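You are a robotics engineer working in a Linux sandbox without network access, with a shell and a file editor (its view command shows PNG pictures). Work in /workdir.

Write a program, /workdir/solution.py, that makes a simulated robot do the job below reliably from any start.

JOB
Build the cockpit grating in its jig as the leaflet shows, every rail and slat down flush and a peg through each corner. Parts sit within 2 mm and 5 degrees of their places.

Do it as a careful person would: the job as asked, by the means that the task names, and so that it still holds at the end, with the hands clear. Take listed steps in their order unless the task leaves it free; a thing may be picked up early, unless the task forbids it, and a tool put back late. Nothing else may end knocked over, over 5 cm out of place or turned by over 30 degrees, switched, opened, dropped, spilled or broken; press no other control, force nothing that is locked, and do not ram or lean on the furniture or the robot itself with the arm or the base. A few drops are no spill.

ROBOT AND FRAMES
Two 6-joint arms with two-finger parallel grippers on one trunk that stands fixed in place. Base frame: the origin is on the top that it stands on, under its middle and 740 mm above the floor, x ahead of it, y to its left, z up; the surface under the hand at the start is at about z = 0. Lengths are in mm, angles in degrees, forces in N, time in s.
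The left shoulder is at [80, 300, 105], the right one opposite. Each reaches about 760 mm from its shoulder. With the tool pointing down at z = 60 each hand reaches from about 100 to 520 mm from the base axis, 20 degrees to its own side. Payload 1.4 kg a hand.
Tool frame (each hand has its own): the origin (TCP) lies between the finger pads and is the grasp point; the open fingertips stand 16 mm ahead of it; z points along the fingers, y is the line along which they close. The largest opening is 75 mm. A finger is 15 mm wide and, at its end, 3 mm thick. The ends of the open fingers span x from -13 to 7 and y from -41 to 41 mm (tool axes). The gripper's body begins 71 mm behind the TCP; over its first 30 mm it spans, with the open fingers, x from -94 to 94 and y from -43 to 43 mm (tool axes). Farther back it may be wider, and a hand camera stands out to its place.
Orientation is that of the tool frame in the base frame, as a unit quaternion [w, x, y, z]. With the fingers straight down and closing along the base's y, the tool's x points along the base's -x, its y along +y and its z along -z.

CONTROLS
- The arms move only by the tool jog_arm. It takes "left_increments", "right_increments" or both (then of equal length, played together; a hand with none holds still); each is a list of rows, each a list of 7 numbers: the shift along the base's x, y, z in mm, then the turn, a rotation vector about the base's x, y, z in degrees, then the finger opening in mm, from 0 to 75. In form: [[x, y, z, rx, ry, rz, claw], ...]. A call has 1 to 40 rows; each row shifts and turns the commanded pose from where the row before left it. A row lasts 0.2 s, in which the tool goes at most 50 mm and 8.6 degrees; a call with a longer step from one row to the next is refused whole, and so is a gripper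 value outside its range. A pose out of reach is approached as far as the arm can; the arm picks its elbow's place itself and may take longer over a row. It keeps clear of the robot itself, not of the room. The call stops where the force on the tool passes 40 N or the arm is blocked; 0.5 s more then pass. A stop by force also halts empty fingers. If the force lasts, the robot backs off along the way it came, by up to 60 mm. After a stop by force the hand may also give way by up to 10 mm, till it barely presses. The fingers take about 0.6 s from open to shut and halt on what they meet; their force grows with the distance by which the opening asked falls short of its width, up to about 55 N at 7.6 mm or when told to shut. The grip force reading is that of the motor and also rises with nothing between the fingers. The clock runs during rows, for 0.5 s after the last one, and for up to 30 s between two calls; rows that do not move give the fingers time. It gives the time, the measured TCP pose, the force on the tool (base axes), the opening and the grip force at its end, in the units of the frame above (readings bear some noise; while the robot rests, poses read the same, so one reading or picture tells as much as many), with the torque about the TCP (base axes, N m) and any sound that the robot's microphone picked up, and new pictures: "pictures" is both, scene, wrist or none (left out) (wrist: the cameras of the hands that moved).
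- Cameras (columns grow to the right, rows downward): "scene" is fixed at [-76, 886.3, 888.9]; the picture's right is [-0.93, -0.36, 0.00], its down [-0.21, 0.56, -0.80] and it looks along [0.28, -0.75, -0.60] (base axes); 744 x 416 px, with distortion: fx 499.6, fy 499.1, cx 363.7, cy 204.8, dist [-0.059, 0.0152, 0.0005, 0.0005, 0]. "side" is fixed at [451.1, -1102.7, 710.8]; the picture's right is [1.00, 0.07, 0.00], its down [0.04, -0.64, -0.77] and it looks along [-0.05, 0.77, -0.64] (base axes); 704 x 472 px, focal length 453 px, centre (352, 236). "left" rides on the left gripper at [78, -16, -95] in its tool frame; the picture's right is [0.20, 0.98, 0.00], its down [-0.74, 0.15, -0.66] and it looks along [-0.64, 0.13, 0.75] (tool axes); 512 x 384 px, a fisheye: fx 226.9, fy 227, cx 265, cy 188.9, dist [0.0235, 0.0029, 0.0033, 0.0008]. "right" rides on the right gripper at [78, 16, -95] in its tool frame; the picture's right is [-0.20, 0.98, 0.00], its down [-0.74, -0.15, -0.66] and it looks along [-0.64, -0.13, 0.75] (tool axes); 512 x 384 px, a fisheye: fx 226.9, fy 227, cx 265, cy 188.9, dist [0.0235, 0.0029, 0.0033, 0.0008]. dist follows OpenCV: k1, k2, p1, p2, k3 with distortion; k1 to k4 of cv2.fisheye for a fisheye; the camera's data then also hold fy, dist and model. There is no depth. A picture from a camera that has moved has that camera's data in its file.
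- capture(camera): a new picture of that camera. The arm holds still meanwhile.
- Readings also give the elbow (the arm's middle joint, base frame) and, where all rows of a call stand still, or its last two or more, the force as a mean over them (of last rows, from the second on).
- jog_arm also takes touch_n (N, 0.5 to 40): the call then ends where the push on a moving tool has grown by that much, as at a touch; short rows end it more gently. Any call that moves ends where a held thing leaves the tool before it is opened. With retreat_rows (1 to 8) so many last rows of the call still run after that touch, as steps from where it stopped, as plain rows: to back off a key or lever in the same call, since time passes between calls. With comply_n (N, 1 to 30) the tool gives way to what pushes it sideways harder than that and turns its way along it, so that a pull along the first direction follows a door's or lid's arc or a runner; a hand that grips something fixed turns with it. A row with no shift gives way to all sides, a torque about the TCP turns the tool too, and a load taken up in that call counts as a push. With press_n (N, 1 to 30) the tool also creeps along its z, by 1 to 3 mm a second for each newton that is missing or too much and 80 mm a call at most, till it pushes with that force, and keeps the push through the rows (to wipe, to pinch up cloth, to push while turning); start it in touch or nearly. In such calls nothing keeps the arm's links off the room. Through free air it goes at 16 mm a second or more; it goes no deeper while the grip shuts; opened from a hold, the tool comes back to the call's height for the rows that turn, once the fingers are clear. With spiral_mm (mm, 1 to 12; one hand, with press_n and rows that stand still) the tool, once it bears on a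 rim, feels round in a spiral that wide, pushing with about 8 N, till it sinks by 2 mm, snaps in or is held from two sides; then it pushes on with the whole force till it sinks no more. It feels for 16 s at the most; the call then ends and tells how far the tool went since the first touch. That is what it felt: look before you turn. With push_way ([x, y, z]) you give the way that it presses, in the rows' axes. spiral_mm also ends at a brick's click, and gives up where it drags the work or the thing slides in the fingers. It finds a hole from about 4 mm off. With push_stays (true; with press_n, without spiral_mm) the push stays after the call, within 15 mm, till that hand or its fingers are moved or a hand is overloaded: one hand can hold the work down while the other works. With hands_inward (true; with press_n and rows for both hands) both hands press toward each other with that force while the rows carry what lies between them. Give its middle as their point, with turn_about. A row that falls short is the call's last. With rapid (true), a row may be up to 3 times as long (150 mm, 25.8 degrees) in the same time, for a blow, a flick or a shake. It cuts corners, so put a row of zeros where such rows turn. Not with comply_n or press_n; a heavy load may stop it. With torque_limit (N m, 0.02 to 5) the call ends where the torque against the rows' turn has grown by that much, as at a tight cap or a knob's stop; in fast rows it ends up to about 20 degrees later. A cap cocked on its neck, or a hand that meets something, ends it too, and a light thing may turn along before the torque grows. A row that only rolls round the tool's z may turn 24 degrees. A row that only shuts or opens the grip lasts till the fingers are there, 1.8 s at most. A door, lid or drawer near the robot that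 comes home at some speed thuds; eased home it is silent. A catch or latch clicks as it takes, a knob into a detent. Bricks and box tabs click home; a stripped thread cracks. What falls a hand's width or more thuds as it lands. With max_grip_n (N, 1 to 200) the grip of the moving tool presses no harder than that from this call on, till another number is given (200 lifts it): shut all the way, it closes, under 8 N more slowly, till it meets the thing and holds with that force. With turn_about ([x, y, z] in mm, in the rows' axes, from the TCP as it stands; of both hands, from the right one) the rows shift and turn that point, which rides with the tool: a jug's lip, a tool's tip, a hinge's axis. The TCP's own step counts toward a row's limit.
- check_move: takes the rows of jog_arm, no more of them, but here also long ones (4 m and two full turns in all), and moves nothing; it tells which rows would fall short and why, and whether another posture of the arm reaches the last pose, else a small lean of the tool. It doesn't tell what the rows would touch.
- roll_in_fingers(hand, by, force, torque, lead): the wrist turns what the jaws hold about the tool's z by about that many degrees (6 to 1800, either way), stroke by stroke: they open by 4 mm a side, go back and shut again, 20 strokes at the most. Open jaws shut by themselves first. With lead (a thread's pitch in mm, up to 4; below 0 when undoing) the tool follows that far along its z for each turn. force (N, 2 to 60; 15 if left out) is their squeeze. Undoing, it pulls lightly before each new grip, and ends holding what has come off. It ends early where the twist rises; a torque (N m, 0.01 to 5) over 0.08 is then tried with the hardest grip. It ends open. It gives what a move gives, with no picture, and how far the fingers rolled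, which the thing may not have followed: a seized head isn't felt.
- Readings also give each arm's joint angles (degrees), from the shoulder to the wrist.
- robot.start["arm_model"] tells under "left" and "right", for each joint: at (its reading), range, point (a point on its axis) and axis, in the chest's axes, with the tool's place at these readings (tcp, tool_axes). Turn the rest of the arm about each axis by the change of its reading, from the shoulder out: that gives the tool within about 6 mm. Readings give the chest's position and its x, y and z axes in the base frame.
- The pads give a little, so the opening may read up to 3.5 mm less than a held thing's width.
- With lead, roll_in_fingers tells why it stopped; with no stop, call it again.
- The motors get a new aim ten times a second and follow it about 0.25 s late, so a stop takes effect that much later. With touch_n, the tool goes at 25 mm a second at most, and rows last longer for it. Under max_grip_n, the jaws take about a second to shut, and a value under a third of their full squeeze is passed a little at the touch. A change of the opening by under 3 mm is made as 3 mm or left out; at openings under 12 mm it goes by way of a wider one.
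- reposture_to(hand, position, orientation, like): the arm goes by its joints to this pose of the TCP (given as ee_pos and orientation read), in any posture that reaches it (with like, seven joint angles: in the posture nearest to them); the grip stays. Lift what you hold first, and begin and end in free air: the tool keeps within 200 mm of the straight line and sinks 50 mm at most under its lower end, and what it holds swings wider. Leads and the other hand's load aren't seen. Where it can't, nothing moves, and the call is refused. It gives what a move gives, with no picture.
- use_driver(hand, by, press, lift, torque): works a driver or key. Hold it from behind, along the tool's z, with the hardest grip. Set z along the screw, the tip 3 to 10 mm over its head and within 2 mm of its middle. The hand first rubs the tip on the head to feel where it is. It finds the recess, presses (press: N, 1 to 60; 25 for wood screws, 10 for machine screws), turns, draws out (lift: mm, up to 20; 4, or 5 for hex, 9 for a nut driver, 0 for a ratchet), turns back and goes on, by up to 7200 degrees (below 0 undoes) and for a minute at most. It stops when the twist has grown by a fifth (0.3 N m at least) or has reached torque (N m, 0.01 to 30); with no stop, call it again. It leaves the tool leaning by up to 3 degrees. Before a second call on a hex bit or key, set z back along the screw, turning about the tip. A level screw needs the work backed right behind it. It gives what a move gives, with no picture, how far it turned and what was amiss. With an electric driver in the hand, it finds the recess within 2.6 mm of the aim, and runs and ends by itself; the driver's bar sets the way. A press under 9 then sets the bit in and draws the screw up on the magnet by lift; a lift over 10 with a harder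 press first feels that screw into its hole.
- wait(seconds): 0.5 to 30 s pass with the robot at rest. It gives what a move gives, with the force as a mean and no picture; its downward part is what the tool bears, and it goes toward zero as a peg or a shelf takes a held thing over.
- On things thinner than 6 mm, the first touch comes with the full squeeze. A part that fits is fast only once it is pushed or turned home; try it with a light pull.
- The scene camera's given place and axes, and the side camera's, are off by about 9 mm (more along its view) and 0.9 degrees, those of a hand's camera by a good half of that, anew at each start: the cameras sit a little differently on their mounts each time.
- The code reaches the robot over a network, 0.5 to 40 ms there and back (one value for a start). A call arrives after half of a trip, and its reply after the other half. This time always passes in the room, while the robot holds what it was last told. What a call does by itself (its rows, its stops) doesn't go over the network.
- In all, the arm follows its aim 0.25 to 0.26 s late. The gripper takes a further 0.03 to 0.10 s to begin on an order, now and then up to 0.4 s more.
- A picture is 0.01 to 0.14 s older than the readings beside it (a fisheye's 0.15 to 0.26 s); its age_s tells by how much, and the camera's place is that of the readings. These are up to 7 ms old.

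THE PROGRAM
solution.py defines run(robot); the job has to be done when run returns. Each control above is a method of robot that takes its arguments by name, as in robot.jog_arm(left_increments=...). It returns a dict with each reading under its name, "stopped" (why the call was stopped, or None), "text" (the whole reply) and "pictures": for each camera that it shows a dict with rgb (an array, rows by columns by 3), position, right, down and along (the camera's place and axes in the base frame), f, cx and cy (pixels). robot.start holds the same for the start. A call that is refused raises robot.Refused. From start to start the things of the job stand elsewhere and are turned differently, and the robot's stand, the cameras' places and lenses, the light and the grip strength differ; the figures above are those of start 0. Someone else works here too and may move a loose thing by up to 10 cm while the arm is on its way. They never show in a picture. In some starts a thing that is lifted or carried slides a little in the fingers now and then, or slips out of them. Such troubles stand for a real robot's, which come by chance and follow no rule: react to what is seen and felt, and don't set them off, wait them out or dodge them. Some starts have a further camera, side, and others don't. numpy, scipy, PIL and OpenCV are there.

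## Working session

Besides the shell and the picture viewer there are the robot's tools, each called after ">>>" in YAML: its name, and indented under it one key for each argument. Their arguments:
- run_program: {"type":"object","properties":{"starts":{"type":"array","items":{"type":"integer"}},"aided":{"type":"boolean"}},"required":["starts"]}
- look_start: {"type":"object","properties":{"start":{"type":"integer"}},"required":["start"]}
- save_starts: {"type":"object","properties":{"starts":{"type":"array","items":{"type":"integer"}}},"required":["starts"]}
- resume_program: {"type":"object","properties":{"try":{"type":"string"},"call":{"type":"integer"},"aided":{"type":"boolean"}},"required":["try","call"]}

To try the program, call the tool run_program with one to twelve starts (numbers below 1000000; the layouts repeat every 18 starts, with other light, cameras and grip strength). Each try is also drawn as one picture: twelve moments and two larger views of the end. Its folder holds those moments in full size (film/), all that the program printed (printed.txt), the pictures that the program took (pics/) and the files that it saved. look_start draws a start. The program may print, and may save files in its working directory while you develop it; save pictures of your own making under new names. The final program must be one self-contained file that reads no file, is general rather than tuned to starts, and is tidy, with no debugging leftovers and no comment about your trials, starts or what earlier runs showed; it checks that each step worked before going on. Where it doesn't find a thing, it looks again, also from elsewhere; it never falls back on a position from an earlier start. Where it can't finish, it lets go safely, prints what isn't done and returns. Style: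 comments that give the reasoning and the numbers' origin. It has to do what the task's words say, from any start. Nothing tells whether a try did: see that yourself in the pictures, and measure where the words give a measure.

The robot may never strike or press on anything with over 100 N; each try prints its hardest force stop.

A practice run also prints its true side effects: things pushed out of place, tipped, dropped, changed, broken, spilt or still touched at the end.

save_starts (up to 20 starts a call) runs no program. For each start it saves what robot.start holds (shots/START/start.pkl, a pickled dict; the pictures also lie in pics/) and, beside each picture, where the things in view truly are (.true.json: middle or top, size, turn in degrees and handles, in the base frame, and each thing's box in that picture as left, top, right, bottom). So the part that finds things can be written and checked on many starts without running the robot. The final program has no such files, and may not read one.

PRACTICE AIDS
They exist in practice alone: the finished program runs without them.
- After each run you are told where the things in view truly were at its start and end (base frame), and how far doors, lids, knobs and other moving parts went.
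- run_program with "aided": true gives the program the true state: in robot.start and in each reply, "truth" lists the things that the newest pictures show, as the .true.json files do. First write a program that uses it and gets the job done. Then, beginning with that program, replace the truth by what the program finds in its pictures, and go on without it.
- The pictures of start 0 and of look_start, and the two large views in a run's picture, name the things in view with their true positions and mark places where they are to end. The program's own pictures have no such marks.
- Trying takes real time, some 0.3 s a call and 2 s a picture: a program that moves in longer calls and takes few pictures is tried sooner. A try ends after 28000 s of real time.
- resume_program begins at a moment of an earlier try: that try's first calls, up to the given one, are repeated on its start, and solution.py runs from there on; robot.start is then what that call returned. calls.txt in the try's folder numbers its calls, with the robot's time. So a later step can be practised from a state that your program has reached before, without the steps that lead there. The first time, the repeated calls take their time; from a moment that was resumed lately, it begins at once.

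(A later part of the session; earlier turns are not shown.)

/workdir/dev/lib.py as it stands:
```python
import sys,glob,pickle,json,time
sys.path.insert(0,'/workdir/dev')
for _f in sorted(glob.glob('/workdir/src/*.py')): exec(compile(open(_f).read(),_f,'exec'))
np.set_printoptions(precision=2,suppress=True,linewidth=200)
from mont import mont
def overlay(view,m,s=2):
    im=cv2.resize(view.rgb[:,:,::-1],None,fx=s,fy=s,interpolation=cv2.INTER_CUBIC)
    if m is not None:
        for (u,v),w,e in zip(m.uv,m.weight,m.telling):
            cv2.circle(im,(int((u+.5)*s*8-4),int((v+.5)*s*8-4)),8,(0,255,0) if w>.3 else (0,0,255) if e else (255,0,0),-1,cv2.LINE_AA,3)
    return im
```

```bash
cd /workdir && cat src/30_vision.py src/40_scene.py
```

```text
# ---------------------------------------------------------------- fitting shapes to pictures

IS_BENCH, IS_WOOD, IS_TEAK, IS_PALE, IS_STREAK, IS_PAPER, IS_NEW = range(7)


class Lens:
    """A hand camera's fisheye."""

    def __init__(self, picture):
        self.focal = np.array([picture["f"], picture.get("fy", picture["f"])])
        self.centre = np.array([picture["cx"], picture["cy"]])
        self.series = np.r_[picture["dist"][3::-1], 1]

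    def project(self, points):
        r = np.hypot(points[..., 0], points[..., 1]) + 1e-9
        t = np.arctan2(r, points[..., 2])
        return points[..., :2] * (t * np.polyval(self.series, t * t) / r)[..., None] * self.focal + self.centre

    def rays(self, pixels):
        a = (pixels - self.centre) / self.focal
        t = r = np.hypot(a[..., 0], a[..., 1]) + 1e-9
        for _ in range(5):
            t = r / np.polyval(self.series, t * t)
        return np.concatenate([a * (np.sin(t) / r)[..., None], np.cos(t)[..., None]], -1)


def sample(image, pixels):
    pixels = pixels.astype(np.float32)
    return cv2.remap(image, pixels[..., 0], pixels[..., 1], cv2.INTER_LINEAR, borderMode=cv2.BORDER_REPLICATE)


def look_up(image, pixels):
    """As `sample`, for a list of any length."""
    padded = np.pad(pixels, ((0, 1000 - len(pixels) % 1000), (0, 0)))
    return sample(image, padded.reshape(-1, 1000, 2)).ravel()[:len(pixels)]


def tones(rgb):
    """Log brightness and two log colour ratios: steps in them don't depend on light or colour cast."""
    r, g, b = np.moveaxis(np.log(rgb + 8.0), -1, 0)
    return np.stack([(r + g + b) / 3, 1.5 * (r - g), 1.5 * (g - b)], -1)


def ramp(values, zero, one):
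    return np.clip((values - zero) / (one - zero), 0, 1)


def cast(things, eye, rays):
    """For each ray the distance to what it meets, that face's place in the palette and the thing's index."""
    depth = np.where(rays[:, 2] < -1e-6, -eye[2] / np.minimum(rays[:, 2], -1e-6), 1e5)
    colour, owner = np.zeros(len(rays), int), np.full(len(rays), -1)
    for k, thing in enumerate(things):
        R, offset = thing.T[:3, :3], thing.centre - eye
        gap = offset @ offset - thing.radius ** 2
        near = np.flatnonzero(rays @ offset > np.sqrt(gap)) if gap > 0 else np.arange(len(rays))
        if len(near):
            hit, t, normal, material = thing.shape.cast((eye - thing.T[:3, 3]) @ R, rays[near] @ R)
            hit = near[hit]
            # A thing believed to lie a little under the bench's top still covers it.
            front = t < depth[hit] + 8 * (owner[hit] < 0)
            hit, normal = hit[front], normal[front] @ R.T
            side = np.round(np.arctan2(normal[:, 1], normal[:, 0]) / (np.pi / 2)).astype(int) % 4
            face = np.where(normal[:, 2] > 0.4, 0, np.where(normal.any(1), 1 + side, 5))
            depth[hit], colour[hit], owner[hit] = t[front], material[front] * len(SHADES) + face, k
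    return depth, colour, owner


def gripper_mask(lens, mount, opening, size):
    """The pixels that a hand's own fingers and body cover."""
    mask = np.zeros(size, np.uint8)

    def cover(corners):
        corners = np.array(corners, float)
        fine = corners[:, None, None] + (corners[None, :, None] - corners[:, None, None]) * np.linspace(0, 1, 5)[:, None]
        pixels = lens.project(apply(inverse(mount), fine.reshape(-1, 3)))
        cv2.fillConvexPoly(mask, cv2.convexHull(pixels.round().astype(np.int32)), 1)

    for side, k in itertools.product((-1, 1), range(len(FINGER) - 1)):
        cover([(x, side * (opening / 2 + y), z) for z, x0, x1, t in FINGER[k:k + 2] for x in (x0, x1) for y in (0, t)])
    cover(list(itertools.product((2, -100), (-54, 54), (-58, -85))))
    cover(list(itertools.product((-10, -80), (-32, 32), (-85, -260))))
    return cv2.dilate(mask, np.ones((3, 3), np.uint8)) > 0


class Edges:
    """Points on the things' edges and, along each one's normal, the places where a picture matches it."""

    def choose(self, expected, tolerance):
        """Each point's best match near the expected shift: its shift, weight (0 to 1) and error."""
        weight = self.score * np.exp(-0.5 * ((self.shifts - expected[:, None]) / tolerance[:, None]) ** 2)
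        best = np.arange(len(weight)), weight.argmax(1)
        return self.shifts[best], weight[best], self.errors[best]

    def agreement(self, thing):
        """The share of a thing's edges that the picture confirms, and how many there were to see."""
        own = (self.owner == self.things.index(thing)) & self.telling if thing in self.things else np.zeros(0, bool)
        return (float(self.weight[own].mean()), int(own.sum())) if own.any() else (0.0, 0)


class View:
    """A hand camera's picture, the arm's readings with it, and the pose the camera is believed to have."""
    ACROSS = np.arange(-3.75, 4, 0.5)                                  # a profile's pixels across an edge
    WINDOW = np.exp(-0.5 * (np.arange(-3.5, 3.6, 0.5) / 2.2) ** 2)
    BLUR = 2.0                                                         # the cameras' blur, in half pixels
    CLOSE = 1.5                                                        # the reach of the last, finest pass

    def __init__(self, picture, calibration, q, way, opening):
        self.rgb, self.lens = picture["rgb"], Lens(picture)
        self.calibration, self.q, self.way, self.opening = calibration, q, way, opening
        self.palette, self.edges = PALETTE, None
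        self.reset()

    def reset(self):
        """Take the camera's pose, and what its own hand hides, from the calibration as it stands."""
        self.T = self.calibration.camera(self.q, self.way)
        self.hidden = gripper_mask(self.lens, self.calibration.mount(), self.opening, self.rgb.shape[:2])
        v, u = np.indices(self.hidden.shape)
        # The fisheye's picture ends in a circle of about 262 pixels.
        usable = ~self.hidden & (np.hypot(u - self.lens.centre[0], v - self.lens.centre[1]) < 258)
        usable = np.pad(usable[2:-2, 2:-2], 2).astype(np.uint8)
        self.free = cv2.distanceTransform(usable, cv2.DIST_L2, 3)

    def stuff(self):
        """For each pixel how much it looks like bench, any wood, teak, pale wood, a pale streak and paper (0 to 255).

        The fingers are neutral grey, which takes out the colour cast. Against them the two colour
        ratios sum to -0.4 on the bench, 0.45 to 0.75 on pale wood and 0.85 to 1.1 on teak, the less
        the more the wood shines. Only pale wood has the second above the first, by 0.1 to 0.2.
        """
        tone = tones(cv2.GaussianBlur(self.rgb.astype(np.float32), (0, 0), 0.6))
        light, a, b = np.moveaxis(tone, -1, 0)
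        grey = np.median(tone[self.hidden & (light > 2.8) & (light < 4.5)], axis=0)
        warmth, yellow = a + b - grey[1] - grey[2], cv2.blur(b - a - grey[2] + grey[1], (3, 3))
        bench, wood = ramp(warmth, -0.08, -0.22), ramp(warmth, 0.03, 0.42)
        teak = ramp(warmth - np.maximum(yellow, 0), 0.6, 0.85)
        pale = wood * ramp(yellow, 0.05, 0.12) * (1 - teak)
        # On the jig's board, a lying peg shows only by being a tenth brighter than the pale wood round it.
        plain = cv2.erode(np.float64(wood - teak > 0.8), np.ones((3, 3))) + 1e-4
        streak = pale * ramp(light - cv2.GaussianBlur(plain * light, (0, 0), 10) / cv2.GaussianBlur(plain, (0, 0), 10), 0.02, 0.1)
        paper = (1 - bench) * ramp(warmth, 0.35, 0.2) * ramp(light - grey[0], 0.65, 0.95)
        paper = cv2.morphologyEx(paper, cv2.MORPH_CLOSE, np.ones((25, 25), np.uint8))
        return dict(enumerate((np.stack([bench, wood, teak, pale, streak, paper]) * 255).astype(np.uint8)))

    @property
    def eye(self):
        return self.T[:3, 3]

    def project(self, points):
        return self.lens.project((points - self.eye) @ self.T[:3, :3])

    def rays(self, pixels):
        return self.lens.rays(pixels) @ self.T[:3, :3].T

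    def margin(self, pixels):
        """How many pixels these places lie from anything that can't be used."""
        u, v = np.moveaxis(pixels.round().astype(int), -1, 0)
        return self.free[v.clip(0, self.free.shape[0] - 1), u.clip(0, self.free.shape[1] - 1)]

    def sight_of(self, thing):
        """How well the view can show a thing: the share of it in the picture, over its distance squared."""
        points = apply(thing.T, thing.shape.skin())
        return np.mean((self.margin(self.project(points)) > 3) * 300 ** 2 / ((points - self.eye) ** 2).sum(1))

    def agreement(self, thing):
        return self.edges.agreement(thing) if self.edges else (0.0, 0)

    def lacks(self, thing):
        """Whether a part should be plain to see here, but neither its edges nor its colour are."""
        share, count = self.agreement(thing)
        if share > 0.3 or count < (12 if thing.kind == PEG else 30) or self.sight_of(thing) < 0.6:
            return False
        points = np.random.default_rng(0).uniform(thing.shape.lo, thing.shape.hi, (600, 3))
        pixels = self.project(apply(thing.T, points[thing.shape.distance(points) < -2]))
        pixels = pixels[self.margin(pixels) > 2]
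        return look_up(self.stuff[IS_WOOD if thing.kind == PEG else IS_TEAK], pixels).sum() < 0.85 * 255 * len(pixels)

    def visible_edges(self, targets, things):
        found = [[], [], [], []]
        for k, thing in enumerate(targets):
            points, tangents, setback = thing.shape.edges(apply(inverse(thing.T), self.eye))
            R = thing.T[:3, :3]
            for column, part in zip(found, (apply(thing.T, points), tangents @ R.T, setback @ R.T, [k] * len(points))):
                column.append(part)
        points, tangents, setback, owner = map(np.concatenate, found)
        pixels, distance = self.project(points), np.linalg.norm(points - self.eye, axis=1)
        seen = self.margin(pixels) > 3
        seen[seen] = cast(things, self.eye, unit(points[seen] - self.eye))[0] > distance[seen] - 1 - 9 * (points[seen, 2] < 0)
        slopes = np.stack([self.project(points + 0.01 * e) - pixels for e in np.eye(3)], -1) / 0.01
        along = np.einsum("nij,nj->ni", slopes, tangents)
        # Edges seen end-on say nothing; of the rest one per 2.5 pixels and direction is enough.
        seen &= np.linalg.norm(along, axis=1) * distance > 0.3 * self.lens.focal[0]
        direction = np.round(np.arctan2(along[:, 1], along[:, 0]) / (np.pi / 3)) % 3
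        cell = np.where(seen, np.c_[pixels // 2.5, direction].astype(int) @ [3000, 3, 1], -1)
        keep = np.unique(cell, return_index=True)[1]
        keep = keep[seen[keep]]
        e = Edges()
        e.things, e.points, e.owner, e.uv, e.along = list(targets), points[keep], owner[keep], pixels[keep], unit(along[keep])
        e.normal = e.along[:, ::-1] * [-1, 1]
        e.slope = np.einsum("ni,nij->nj", e.normal, slopes[keep])
        e.setback = (e.slope * setback[keep]).sum(1)
        return e

    def measure(self, e, things, reach):
        """Draw the profile expected across each edge and look for it within `reach` pixels."""
        def line(steps):
            return e.uv[:, None] + e.normal[:, None] * steps[:, None]

        e.reach = reach
        e.colours = cast(things, self.eye, self.rays(line(self.ACROSS).reshape(-1, 2)))[1].reshape(len(e.uv), -1)
        pixels = line(np.arange(-3.75 - reach, 4 + reach, 0.5))
        image = self.rgb.astype(np.float32)
        profile = sum(sample(image, pixels + a * e.along[:, None]) for a in (-1.2, 0, 1.2)) / 3
        e.profile = gaussian_filter1d(profile, 1.0, axis=1, mode="nearest")
        seen = np.diff(tones(e.profile), axis=1)
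        steps = np.arange(-reach, reach + 0.1, 0.5)
        usable = self.margin(line(steps)) > 2.5
        e.telling, *dull = self.compare(e, self.palette[e.colours], seen, usable)
        # A side that is seen at a slant or faces a lamp shines. That is less usual, so it counts for less.
        _, *bright = self.compare(e, (self.palette * GLOSS)[e.colours], seen, usable)
        bright[0] *= 0.8 * e.telling[:, None]
        e.score, offset, e.errors = np.where(bright[0] > dull[0], bright, dull)
        e.shifts = steps[1:-1] + offset - e.setback[:, None]

    def compare(self, e, paint, seen, usable):
        """Which edges are distinct; and at each shift a match's score, its finer offset and its error."""
        if e.reach <= self.CLOSE:
            # Soft shadows bias a match, so once the edge is found each side takes the colour it shows.
            half, skip = len(self.ACROSS) // 2, int(2 * e.reach)
            for side in (1, -1):
                colours = e.colours[:, ::side][:, :half]
                run = np.cumprod(colours == colours[:, :1], axis=1) > 0
                shown = e.profile[:, ::side][:, skip + 1:skip + 3].mean(1, keepdims=True)
                np.copyto(paint[:, ::side][:, :half], shown, where=(run & run[:, 5:6])[..., None])
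        drawn = np.diff(tones(gaussian_filter1d(paint, self.BLUR, axis=1, mode="nearest")), axis=1)
        if e.reach > self.CLOSE:
            # Where the colour changes, that is a surer sign than the brightness.
            trust = np.ones((len(drawn), 1, 3))
            trust[:, 0, 0] = 1 - 0.7 * ramp((drawn[..., 1:] ** 2).sum(2) @ self.WINDOW, 0.002, 0.02)
            drawn, seen = drawn * trust, seen * trust

        size = len(self.WINDOW)
        product = np.einsum("nscu,nuc->ns", sliding_window_view(seen, size, axis=1), drawn * self.WINDOW[:, None])
        seen_power = sliding_window_view((seen * seen).sum(2), size, axis=1) @ self.WINDOW
        drawn_power = ((drawn * drawn).sum(2) @ self.WINDOW + 1e-9)[:, None]
        # 4e-4 is the power that grain alone gives a profile.
        likeness = usable * product / np.sqrt(drawn_power * (seen_power + 4e-4))
        telling = drawn_power[:, 0] > 1e-3
        a, b, c = likeness[:, :-2], likeness[:, 1:-1], likeness[:, 2:]
        peak = (b >= a) & (b > c) & (b > 0.5) & telling[:, None]
        gain = np.maximum(product / drawn_power, 1e-3)[:, 1:-1]
        score = peak * np.clip((b - 0.45) / 0.45, 0, 1) * np.minimum(1, np.minimum(1.7 * gain, 2.5 / gain))
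        errors = np.sqrt(0.3 ** 2 + 5e-4 / np.minimum(drawn_power, seen_power[:, 1:-1] + 1e-6))
        return telling, score, peak * 0.25 * (a - c) / np.minimum(a - 2 * b + c, -1e-6), errors

    def learn_colours(self, e, shifts):
        """Fit the palette to the matched profiles, since the faces' shades depend on the light."""
        good = np.flatnonzero(e.weight > 0.3)
        if len(good) < 20:
            return
        first = np.round((shifts + e.setback + e.reach)[good] * 2).astype(int).clip(0, int(4 * e.reach))
        seen = e.profile[good[:, None], first[:, None] + np.arange(len(self.ACROSS))][:, 2:-2].reshape(-1, 3)
        mix = gaussian_filter1d(np.eye(len(PALETTE), dtype=np.float32)[e.colours[good]], self.BLUR, axis=1, mode="nearest")
        mix = mix[:, 2:-2].reshape(-1, len(PALETTE))
        usual = PALETTE * seen.mean(0) / (mix @ PALETTE).mean(0)
        self.palette = np.maximum(np.linalg.solve(mix.T @ mix + 8 * np.eye(len(usual)), mix.T @ seen + 8 * usual), 5)

    def best_fit(self, targets, covariance, things, riders=(), tries=1):
        """Fit from the believed poses and from others that are likely too, and keep the best."""
        items = [self, *targets]
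        before, fits = [item.T for item in items], []
        draws = np.random.default_rng(0).normal(size=(tries, len(covariance))) @ np.linalg.cholesky(covariance).T
        draws[:2] = 0
        for k, start in enumerate(draws):
            edges = self.fit(targets, covariance, things, riders, start, 1.2 if k else 2.5)
            if edges:
                fits.append((edges.support, edges, [item.T for item in items]))
            for item, T in zip(items, before):
                item.T = T
        _, edges, after = max(fits, key=lambda fit: fit[0], default=(0, None, before))
        for item, T in zip(items, after):
            item.T = T
        return edges

    def fit(self, targets, covariance, things, riders, start, deviations):
        """Move the camera and the targets till their edges match the picture.

        `covariance` is that of the twists of camera and targets, in this order; the edges are
        sought within so many of its deviations at first. Riders move along with the camera.
        Returns the edges, with the twists and their new covariance, or None if nothing is in view.
        """
        def advance(twists):
            middles = [self.eye] + [thing.centre for thing in targets]
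            moves = [motion(twist, middle) for twist, middle in zip(twists.reshape(-1, 6), middles)]
            for item, move in zip([self, *targets], moves):
                item.T = (moves[0] @ move if item in riders else move) @ item.T

        prior = np.linalg.inv(covariance)
        total, reach = start.copy(), None
        advance(start)
        while reach != self.CLOSE:
            e = self.visible_edges(targets, things)
            if len(e.points) < 4:
                return None
            J = np.zeros((len(e.points), len(prior)))
            J[:, :6] = -np.c_[np.cross(e.points - self.eye, e.slope), e.slope]
            for k, thing in enumerate(targets):
                own = e.owner == k
                J[own, 6 * k + 6:6 * k + 12] = np.c_[np.cross(e.points[own] - thing.centre, e.slope[own]), e.slope[own]]
                if thing in riders:
                    J[own, :6] = 0
            if reach is None:
                variance = ((J @ covariance) * J).sum(1)
                counts = np.bincount(e.owner, minlength=len(targets))
                far = np.clip(deviations * np.sqrt(np.bincount(e.owner, variance, len(targets)) / (counts + 1)), 4, 28)
                reach = np.ceil(far.max())
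            else:
                reach = max(np.floor(0.6 * reach), 2.5) if reach > 2.5 else self.CLOSE
            self.measure(e, things, reach)
            step, limit = np.zeros(len(prior)), np.minimum(reach, far[e.owner])
            for tolerance in np.geomspace(np.maximum(0.6 * limit, 1), np.maximum(0.15 * limit, 0.8), 7):
                shifts, e.weight, errors = e.choose(J @ step, tolerance)
                # Neighbouring points err alike, so six of them count as one.
                weights = e.weight / (errors ** 2 + (0.25 * tolerance) ** 2) / 6
                information = (J.T * weights) @ J + prior
                step = np.linalg.solve(information, J.T @ (weights * shifts) - prior @ total)
            total += step
            advance(step)
            if reach > self.CLOSE:
                edges = e
                if reach <= 5:
                    self.learn_colours(e, shifts)
        edges.twists, edges.covariance = total, np.linalg.inv(information)
        edges.support = (edges.weight[edges.telling] - 0.3).sum() - total @ prior @ total / 2
        return edges


def find_fingertips(pictures, lens, mount, opening):
    """The pixels of both fingertips, or None.

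    The fingers are dark and stay put in the picture, so the brightest of several
    pictures shows them as two clean wedges.
    """
    bright = np.max([cv2.GaussianBlur(rgb.max(2).astype(np.float32), (0, 0), 0.6) for rgb in pictures], axis=0)
    ahead, aside = np.meshgrid(np.arange(-34, 34, 0.25), np.arange(-30, 30, 0.25), indexing="ij")
    tips = []
    for side in (-1, 1):
        points = (np.array([FINGER_APEX, FINGER_APEX + [0, 1.8, -16]]) + [0, opening / 2, 0]) * [1, side, 1]
        tip, root = lens.project(apply(inverse(mount), points))
        axis = unit(tip - root)
        pixels = tip + ahead[..., None] * axis + aside[..., None] * axis[::-1] * [-1, 1]
        patch = sample(bright, pixels)
        dark, light = np.percentile(patch[:20], 12), np.percentile(patch[-100:], 30)
        labels = cv2.connectedComponents((patch < (dark + light) / 2).astype(np.uint8))[1]
        if light < 1.4 * dark or not labels[:8].any():
            return None
        wedge = labels == np.bincount(labels[:8][labels[:8] > 0]).argmax()
        end = np.flatnonzero(wedge.any(1))[-1]
        # A fingertip is under 12 pixels wide.
        if not 10 < end < len(wedge) - 8 or wedge[end - 8].sum() > 48:
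            return None
        tips.append(pixels[end - 8:end - 3][wedge[end - 8:end - 3]].mean(0) + 1.5 * axis)
    return np.array(tips)
# ---------------------------------------------------------------- what is believed about the bench

class Load:
    """A part in a hand: its pose in the frame of the hand's camera, and that pose's covariance."""

    def __init__(self, thing, mount, hold, width):
        self.thing, self.grasp, self.width = thing, inverse(mount) @ hold, width
        # A long rail weighs 1.3 N, by how far it pulls the arm down.
        self.weight = 6.8e-6 * np.prod(thing.shape.hi - thing.shape.lo)
        self.doubt = np.diag(spread(1.0, 0.8) ** 2)
        # Between flat pads it can pivot, and slide two ways.
        moves = [inverse(mount) @ motion(twist, TIP) @ hold for twist in np.diag(spread([0, 7, 0], [6, 0, 3]))]
        slides = np.array([twist_between(self.grasp, T, apply(self.grasp, thing.middle)) for T in moves])
        self.slide = slides.T @ slides

    def enter(self, view, doubt):
        """Put the part where the view should show it, and give this covariance in the base's axes."""
        self.thing.T = view.T @ self.grasp
        turn = np.kron(np.eye(2), view.T[:3, :3])
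        return turn @ doubt @ turn.T

    def learn(self, view, covariance):
        turn = np.kron(np.eye(2), view.T[:3, :3])
        self.grasp, self.doubt = inverse(view.T) @ self.thing.T, turn.T @ covariance @ turn

    def follow_slide(self, view, things):
        """Take it that the part has slid in the fingers if that explains the picture clearly better."""
        def fit(doubt, tries):
            covariance = block_diag(1e-12 * np.eye(6), self.enter(view, doubt))
            return view.best_fit([self.thing], covariance, [*things, self.thing], [self.thing], tries)

        self.doubt = self.doubt + np.diag(spread(0.1, 0.1) ** 2)
        still = fit(self.doubt, 1)
        if not still or still.agreement(self.thing)[0] < 0.7:
            slid = fit(self.doubt + self.slide, 6)
            if slid and slid.agreement(self.thing)[0] > 0.6 and slid.support > 1.5 * max(still.support if still else 0, 0) + 4:
                self.learn(view, 4 * slid.covariance[6:, 6:])


class Scene:
    """One Kalman filter over both arms' calibrations and the poses of all things at rest."""
    # What the calibration leaves unexplained in a camera's pose, anew in each picture.
    JITTER = spread(0.12, 0.4)

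    def __init__(self):
        self.calibrations = {hand: Calibration(hand) for hand in HANDS}
        self.things, self.bench = [], None
        self.P = np.diag(np.tile(Calibration.SPREAD, len(HANDS)) ** 2)

    def span(self, item):
        """Where a hand's or a thing's unknowns stand in the state."""
        size = len(Calibration.SPREAD)
        if item in HANDS:
            return np.arange(size) + size * HANDS.index(item)
        return np.arange(6) + size * len(HANDS) + 6 * self.things.index(item)

    def add(self, thing, doubt):
        self.things.append(thing)
        self.P = np.pad(self.P, (0, 6))
        self.loosen(thing, doubt)
        return thing

    def remove(self, thing):
        self.P = np.delete(np.delete(self.P, self.span(thing), 0), self.span(thing), 1)
        self.things.remove(thing)

    def loosen(self, thing, doubt):
        """Allow that the thing has moved by about this much."""
        self.P[self.span(thing), self.span(thing)] += doubt ** 2

    def tie(self, thing, anchor, doubt):
        """Take it that the thing is where it is believed to be, relative to another, within this much."""
        ride = np.eye(len(self.P))
        lever = np.block([[np.eye(3), np.zeros((3, 3))], [np.cross(np.eye(3), thing.centre - anchor.centre).T, np.eye(3)]])
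        ride[self.span(thing)] = lever @ ride[self.span(anchor)]
        self.P = ride @ self.P @ ride.T
        self.loosen(thing, doubt)

    def of_kind(self, *kinds):
        return [thing for thing in self.things if thing.kind in kinds]

    @property
    def jig(self):
        return next(iter(self.of_kind(JIG)), None)

    def on_jig(self, thing):
        """Whether some of a thing lies within the jig's outline and above its board."""
        x, y, z = apply(inverse(self.jig.T) @ thing.T, thing.shape.skin()).T
        half = self.jig.shape.hi - 8
        return bool(((abs(x) < half[0]) & (abs(y) < half[1]) & (z > BOARD_TOP)).any())

    def in_the_way(self, thing):
        return self.on_jig(thing) or thing.kind in BARS and np.sort(thing.corners[:, 2])[3] > 8

    def absent(self, kind):
        return KIT[kind] - len(self.of_kind(kind))

    def step(self, change):
        for hand, calibration in self.calibrations.items():
            calibration.values += change[self.span(hand)]
        for thing in self.things:
            thing.T = motion(change[self.span(thing)], thing.centre) @ thing.T

    def measure(self, H, miss, noise):
        """The plain Kalman update for H @ state = miss."""
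        gain = np.linalg.solve(H @ self.P @ H.T + np.diag(noise ** 2), H @ self.P).T
        self.step(gain @ miss)
        self.P -= gain @ H @ self.P
        self.P = (self.P + self.P.T) / 2

    def learn_mount(self, hand, lens, tips, opening):
        """The fingertips' pixels tie the camera to the fingers."""
        calibration = self.calibrations[hand]
        points = (FINGER_APEX + [0, opening / 2, 0]) * [[1, -1, 1], [1, 1, 1]]

        def pixels(values):
            return lens.project(apply(inverse(calibration.mount(values)), points)).ravel()

        H = np.zeros((4, len(self.P)))
        steps = Calibration.SPREAD * 1e-3
        H[:, self.span(hand)] = np.array([pixels(calibration.values + step) - pixels(calibration.values)
                                          for step in np.diag(steps)]).T / steps
        self.measure(H, tips.ravel() - pixels(calibration.values), np.full(4, 0.7))

    def slopes(self, view, targets):
        """How the twists of the view's camera and of the targets follow from the state."""
        H = np.zeros((6 + 6 * len(targets), len(self.P)))
        H[:6, self.span(view.calibration.hand)] = view.calibration.camera_slopes(view.q, view.way)
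        for k, thing in enumerate(targets):
            H[np.arange(6) + 6 * k + 6, self.span(thing)] = 1
        return H

    def place_roughly(self, view, thing, T, noise):
        """Learn that the view, with its pose as it stands, shows the thing about at T."""
        H = self.slopes(view, [thing])
        carried = np.r_[H[:3], H[3:6] + np.cross(H[:3].T, thing.centre - view.eye).T]
        self.measure(H[6:] - carried, twist_between(thing.T, T, thing.centre), noise)

    def observe(self, view, load=None, tries=1, slack=1.0):
        """Fit a view, the load of its hand included, and learn from it if it bears the belief out."""
        view.reset()
        # The test for a slide takes the camera's pose as given.
        if load and slack == 1:
            load.follow_slide(view, self.things)
        targets = [thing for thing in self.things if view.sight_of(thing) > 0.02]
        riders = [load.thing] if load else []
        H = self.slopes(view, targets)
        prior = H @ self.P @ H.T
        prior[:6, :6] += np.diag((slack * self.JITTER) ** 2)
        n, joint = len(prior), prior
        if load:
            joint = block_diag(prior, load.enter(view, load.doubt))
        before = [thing.T for thing in targets]
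        view.edges = view.best_fit(targets + riders, joint, self.things + riders, riders, tries) if len(joint) > 6 else None
        for thing, T in zip(targets, before):
            thing.T = T
        if view.edges and view.edges.support > 0:
            gain = np.linalg.solve(prior, H @ self.P).T
            self.step(gain @ view.edges.twists[:n])
            self.P -= gain @ (prior - view.edges.covariance[:n, :n]) @ gain.T
            self.P = (self.P + self.P.T) / 2
            if load:
                load.learn(view, view.edges.covariance[n:, n:])
            return True
        return False
```

```bash
cd /workdir && cat dev/t55.py | head -40; cat dev/rl.py; cat dev/trace.py; cat dev/drop.py; cat dev/z_full.py
```

```text
exec(open('/workdir/dev/lib.py').read())
def case(c):
    s=Scene();s.P=c['P'];s.bench=c['bench']
    for k,T,seat in c['things']: t=Thing(k,T.copy());t.seat=seat;s.things.append(t)
    for h in HANDS: s.calibrations[h].values=c['cal'][h]
    vs=[]
    for p,h,q,w,o,T,pal in c['views']: v=View(p,s.calibrations[h],q,w,o);v.T=T.copy();v.palette=pal;vs.append(v)
    return s,vs
CASES=pickle.load(open('/workdir/dev/lying.pkl','rb'))[1:]
if sys.argv[0].endswith('t55.py'):
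  rows=[]
  for c in CASES:
    s,vs=case(c);row=[]
    for v in vs:
        u=v.project(np.array(c['truth'][0][0],float));x,y=np.clip(u,[30,22],[481,361]).astype(int)
        for im in (v.rgb,np.stack([v.stuff[IS_PALE],v.stuff[IS_WOOD],v.stuff[IS_TEAK]],-1)): row.append(cv2.resize(im[y-22:y+22,x-30:x+30,::-1],None,fx=3,fy=3,interpolation=cv2.INTER_CUBIC))
    rows.append(np.hstack(row))
  cv2.imwrite('/tmp/a.png',np.vstack(rows))
"""replay of logged looks"""
exec(open('/workdir/dev/lib.py').read())
import types,os
_t=open('/workdir/dev/trace.py').read()
exec(_t[_t.index('def show'):_t.index('class Counter')]);exec(_t[_t.index('def thaw'):_t.index('def wrap')])
START=pickle.load(open('/workdir/shots/0/start.pkl','rb'))
def job(path):
    d=pickle.load(open(path,'rb'));d['P']=d['P'].astype(float)
    j=Job(types.SimpleNamespace(start=START));thaw(j,d);return j,d
def looks(run): return sorted(int(f.split('_')[-1][:-4]) for f in glob.glob('/workdir/runs/%s/look_*.pkl'%run))
def picture(run,n,hand):
    caps=[int(l.split()[0]) for l in open('/workdir/runs/%s/calls.txt'%run) if 'capture' in l]
    fs=sorted([f[:-5] for f in glob.glob('/workdir/runs/%s/pics/*.json'%run) if '/000_' not in f],key=lambda f:int(f.split('/')[-1].split('_')[0]))
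    assert len(fs)==len(caps),(len(fs),len(caps));f=fs[caps.index(n)];assert hand in f
    p=json.load(open(f+'.json'));p['rgb']=cv2.imread(f+'.png')[:,:,::-1].copy();return p
def replay(run,n):
    j,d=job('/workdir/runs/%s/look_%d.pkl'%(run,n));a=j.arms[d['hand']]
    return j,d,a,View(picture(run,n,a.hand),a.calibration,a.q,a.way,a.opening)
def to_true(j,truth):
    """rigid map from my frame to the true one"""
    A,B=[],[]
    for t in j.scene.of_kind(*SEATS):
        k=min([k for k in truth if k['name']==t.kind],key=lambda k:np.linalg.norm(k['centre']-t.centre),default=None)
        if k and np.linalg.norm((k['centre']-t.centre))<17: A.append(t.centre[:2]);B.append(k['centre'][:2])
    if len(A)<3: return None
    A,B=np.array(A),np.array(B);a,b=A-A.mean(0),B-B.mean(0)
    th=np.arctan2((a[:,0]*b[:,1]-a[:,1]*b[:,0]).sum(),(a*b).sum());R=rot_z(th)
    return pose(R,np.r_[B.mean(0),0]-R@np.r_[A.mean(0),0])
# ---- development tracer (not part of the solution)
import pickle,time,os,traceback,resource
np.set_printoptions(precision=1,suppress=True,linewidth=220)
def P(*a):
    with open('out.txt','a') as f: print(*a,file=f)
def show(T): return '[%.1f %.1f %.1f|%.1f %.1f %.1f]'%(*T[:3,3],*(rot_vector(T[:3,:3])/DEG))
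def nm(t): return ''.join(w[0] for w in t.kind.split())+'(%d,%d)'%tuple(t.centre[:2])
class Counter:
    def __init__(s,robot,n=0): s.r=robot;s.n=n;s.start=robot.start;s.Refused=robot.Refused;s.truth=robot.start.get('truth');s.t=robot.start.get('time_s',0);s.worst=0
    def __getattr__(s,k):
        f=getattr(s.r,k)
        def g(**kw):
            o=f(**kw);s.n+=1;s.t=o.get('time_s',s.t)
            if o.get('truth'): s.truth=o['truth']
            if o.get('stopped') or re.search('reach|meet|thud|heard|sound|left the',o.get('text','')): P('   !!',s.n,o.get('stopped'),'|',re.findall(r'[^\n]*(?:reach|meet|thud|heard|sound|left the)[^\n]*',o['text'])[:2])
            return o
        return g
def overlay(view,s=1.5):
    m=view.edges;im=cv2.resize(view.rgb[:,:,::-1],None,fx=s,fy=s,interpolation=cv2.INTER_CUBIC)
    if m is not None:
        for (u,v),w,e in zip(m.uv,m.weight,m.telling):
            cv2.circle(im,(int((u+.5)*s*8-4),int((v+.5)*s*8-4)),6,(0,255,0) if w>.3 else (0,0,255) if e else (255,0,0),-1,cv2.LINE_AA,3)
    return im
def freeze(j):
    th=lambda t:(t.kind,t.T,t.seat)
    return dict(n=j.robot.n,P=j.scene.P,cal={h:c.values for h,c in j.scene.calibrations.items()},things=[th(t) for t in j.scene.things],bench=j.scene.bench,
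        arms={h:{**{k:v for k,v in vars(a).items() if k not in('robot','calibration','load','reply')},'reply':{k:v for k,v in a.reply.items() if k!='pictures'}} for h,a in j.arms.items()},
        load=j.active and j.active.load and {**vars(j.active.load),'thing':th(j.active.load.thing)},trip=j.trip and tuple(j.trip)[1:],active=j.active and j.active.hand,
        job={k:v for k,v in vars(j).items() if k not in('robot','scene','arms','planner','trip','active','proud')},failures=j.planner.failures)
def thaw(j,d):
    def th(k,T,seat): t=Thing(k,T);t.seat=seat;return t
    j.robot.n=d['n'];j.scene.P=d['P'];j.scene.bench=d['bench'];j.scene.things=[th(*t) for t in d['things']];vars(j).update(d['job']);j.planner.failures=d['failures']
    for h in HANDS: j.scene.calibrations[h].values=d['cal'][h];vars(j.arms[h]).update(d['arms'][h])
    j.active=d['active'] and j.arms[d['active']]
    if d['load']: l=j.active.load=Load.__new__(Load);vars(l).update(d['load']);l.thing=th(*l.thing)
    j.trip=d['trip'] and Trip(d['load'] and l.thing,*d['trip'])
def wrap(cls,name,before=None,after=None):
    f=getattr(cls,name)
    def g(s,*a,**k):
        if before: before(s,*a,**k)
        o=f(s,*a,**k)
        if after: after(s,o,*a,**k)
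        return o
    setattr(cls,name,g)
def at(j): return '#%d t%d'%(j.robot.n,j.robot.t)
def saw(j,v,arm,slack=1,tries=1):
    d=twist_between(np.eye(4),arm.drift,v.eye);e=v.edges
    low=[nm(t)+'%.2f/%d'%e.agreement(t) for t in e.things if e.agreement(t)[1]>10 and e.agreement(t)[0]<.55] if e else 'NO EDGES'
    P('    look',j.robot.n,'drift %.2f %.1f'%(np.linalg.norm(d[:3])/DEG,np.linalg.norm(d[3:])),('hold '+show(arm.hold@j.trip.grip)+' %.2f/%d'%e.agreement(arm.load.thing)) if arm.load and e else '',low or '')
    if arm.load and getattr(j,'_place',None) is not None and slack==1 and (inverse(j._place)@arm.load.thing.T)[2,3]<45: P('      at',show(inverse(j._place)@arm.load.thing.T))
    if slack>1 and arm.load: P('      END',show(inverse(j._place)@arm.load.thing.T),'F',arm.reply[arm.hand+'_contact_force'])
    cv2.imwrite('o%04d.jpg'%j.robot.n,overlay(v),[cv2.IMWRITE_JPEG_QUALITY,80])
def looking(j,arm,slack=1,tries=1):
    d=freeze(j);d['P']=d['P'].astype(np.float32);d['trip']=d['trip'] and (*d['trip'][:4],None,None,None);d['job']={};d['hand']=arm.hand;d['slack']=slack;d['truth']=j.robot.truth
    pickle.dump(d,open('look_%d.pkl'%(j.robot.n+1),'wb'))
wrap(Job,'look',looking,saw)
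_rs=Job.run_steps
def run_steps(arm,place,steps):
    _rs(arm,place,steps);P('    ran',len(steps),show(inverse(place)@arm.tool@arm.hold))
Job.run_steps=staticmethod(run_steps)
def fetching(j,t):
    j._place=None;G=t.grip;T=t.thing.T@t.turn@G
    P(at(j),'FETCH',nm(t.thing),t.hand,'tip',apply(G,TIP),'tilt %.0f'%(np.arccos(-T[2,2])/DEG),'askew %.0f'%(np.arcsin(T[2,1])/DEG),'spots',len(t.places)-len(t.seats),'q',(j.arms[t.hand].calibration.joints(T)/DEG).round())
wrap(Job,'fetch',fetching)
wrap(Job,'set_down',lambda j,a,p,g:P(at(j),'SETDOWN',show(p),g))
wrap(Job,'put_in',lambda j,a,p,g,n:P(at(j),'PUTIN',a.load.thing.kind,n,'gap',g,'q',(a.joints(p@inverse(a.hold))/DEG).round()))
def working(j,a,p,m): j._place=p;P('  ',at(j),'WORK',m)
wrap(Job,'work_in',working)
def accepted(j,ok,t,n,views):
    if ok and j._was is not None: return
    c=min([k for k in j.robot.truth if k['name']==t.kind],key=lambda k:np.linalg.norm(k['centre']-t.centre),default=None) if j.robot.truth else None
    P('  ',at(j),'ACCEPT' if ok else 'REJECT',nm(t),j._mis,['%.2f/%d'%v.agreement(t) for v in views],('truth',c['centre'],c['tilt'],c['foot_top_z']) if c else '')
def accepting(j,t,n,views): o=j.misfit(t,n);j._mis=np.array([abs(o[:,:2]).max(),o[:,2].max()]);j._was=t.seat;views[1:] and P('      review',nm(t),j._mis,['%.2f/%d'%v.agreement(t) for v in views])
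wrap(Job,'accept',accepting,accepted)
wrap(Job,'press',lambda j,t,n:P('  ',at(j),'PRESS',nm(t)))
wrap(Job,'check_grating',lambda j:P(at(j),'CHECK'))
wrap(Job,'put_back',lambda j,a:P(at(j),'PUTBACK'))
wrap(Load,'learn',lambda l,v,c:traceback.extract_stack()[-3].name=='follow_slide' and P('    SLIDE',show(inverse(l.grasp)@inverse(v.T)@l.thing.T)))
wrap(Job,'swing',lambda j,p:P(at(j),'SWING',nm(p.thing),round(heading(p.thing.T)/DEG),p.hand,'to',show(p.end),'tilt',(np.arccos(-(p.thing.T@p.tools)[:,2,2])/DEG).round()))
wrap(Job,'lose',lambda j,t:P('  ',at(j),'LOST',nm(t)))
wrap(Job,'inspect',lambda j,p:P(at(j),'INSPECT',p),lambda j,o,p:P('    absent',{k:j.scene.absent(k) for k in KIT if j.scene.absent(k)},'last',[nm(t)+show(t.T) for t in j.scene.things[-1:]]))
for _n in('first_survey','survey'): wrap(Job,_n,after=lambda j,o:P(at(j),'SURVEYED absent',{k:j.scene.absent(k) for k in KIT if j.scene.absent(k)},'leads',np.round(j.leads).tolist(),'fingers',list(j.finger_pictures)))
wrap(Job,'recover',lambda j:P('  ',at(j),'MISHAP',traceback.format_exc().strip().split('\n')[-1][-150:]))
def glided(a,o,T,stride=0,within=np.inf,corrections=3):
    if within<2.1: P('    glide miss %.1f'%a.miss(T),end_note(a,T))
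def end_note(a,T): return show(inverse(T)@a.tool) if a.miss(T)>2 else ''
wrap(Arm,'glide',after=glided)
wrap(Arm,'grip',after=lambda a,o,c:c==0 and a.opening>3 and P('    gripped',a.opening))
MOVES=[]
_fo=Arm.follow
def follow(a,points,stride=38.0,claw=None):
    m=dict(n=a.robot.n,hand=a.hand,q0=a.q.copy(),aim0=a.aim.copy(),sag=a.sag.copy(),goal=np.array(points[-1]),stride=stride,load=a.load and a.load.thing.kind)
    _fo(a,points,stride,claw);m.update(q=a.q.copy(),aim=a.aim.copy());MOVES.append(m)
Arm.follow=follow
def stepping(j):
    pickle.dump(MOVES,open('moves.pkl','wb'))
    pickle.dump(freeze(j),open('state_%d.pkl'%j.robot.n,'wb'))
    SEEN[j.robot.n]=SEEN.get(j.robot.n,0)+1
    if STOP(j) or SEEN[j.robot.n]>25 or j.robot.t>TMAX: raise KeyboardInterrupt
STOP=lambda j:False
SEEN={};TMAX=1900
RESUME=None
wrap(Job,'step',stepping)
def run(robot):
    if RESUME: 
        d=pickle.load(open('/workdir/runs/'+RESUME,'rb'));robot.start={**pickle.load(open('/workdir/shots/0/start.pkl','rb'))}
    j=Job(Counter(robot))
    if RESUME: thaw(j,d)
    if 'MOCK' in globals(): MOCK.job=j
    try: MAIN(j)
    except KeyboardInterrupt: print('stopped by tracer')
    except Exception: P(traceback.format_exc());raise
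    P(at(j),'END cpu %d mem %d'%(time.process_time(),resource.getrusage(resource.RUSAGE_SELF).ru_maxrss/1024),'open',{k:j.planner.open_seats(k) for k in SEATS if j.planner.open_seats(k)})
MAIN=lambda j:j.run()
# ---- deliberate drops, for testing the recovery
DROP={'rows':None}
_pl=Arm.play
def play(a,aims,claw=None):
    n=DROP['rows']
    if a.load and n is not None:
        if len(aims)<=n: DROP['rows']-=len(aims)
        else:
            DROP['rows']=None;l=a.load;a.load=None;aims=list(aims)+[aims[-1]]*2
            r=a.robot.jog_arm
            def opened(**kw):
                for rows in kw.values():
                    for row in rows[-1:]: row[6]=min(75,l.width+25)
                return r(**kw)
            a.robot.jog_arm=opened
            try: _pl(a,aims[:n+2])
            finally: del a.robot.jog_arm
            _pl(a,[a.aim],l.width+25);_pl(a,[a.aim],0);a.load=l
            P('   DROPPED at',(a.tool@a.hold)[:3,3].round())
            raise Mishap('slipped out (test)')
    _pl(a,aims,claw)
Arm.play=play
def truth_near(j,kind,p):
    c=min([k for k in j.robot.truth or [] if k['name']==kind],key=lambda k:np.linalg.norm(k['centre']-p),default=None)
    return c and (c['centre'],c['tilt'],c['foot_top_z'])
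wrap(Job,'inspect',None,lambda j,o,p:P('    truth',[truth_near(j,t.kind,t.centre) for t in j.scene.things[-1:]]))
exec(open('/workdir/dev/drop.py').read())
TMAX=1500
_rng=np.random.default_rng(int(time.time()*1000)%2**31+os.getpid());_left={'n':0}
def dropping(j,o,trip):
    if _rng.random()<((0.6 if abs(trip.turn[2,2])>.5 and abs((j.origin@inverse(trip.grip))[2,2])>.9 else 0) if trip.thing.kind==PEG else 0.12) and _left['n']<5:
        _left['n']+=1;DROP['rows']=int(_rng.integers(0,9))
wrap(Job,'fetch',None,dropping)
wrap(Job,'work_in',lambda j,*a:DROP.update(rows=None))
wrap(Job,'let_go',lambda j,*a:DROP.update(rows=None))
STOP=lambda j:j.scene.jig and not j.planner.open_seats(PEG)
```

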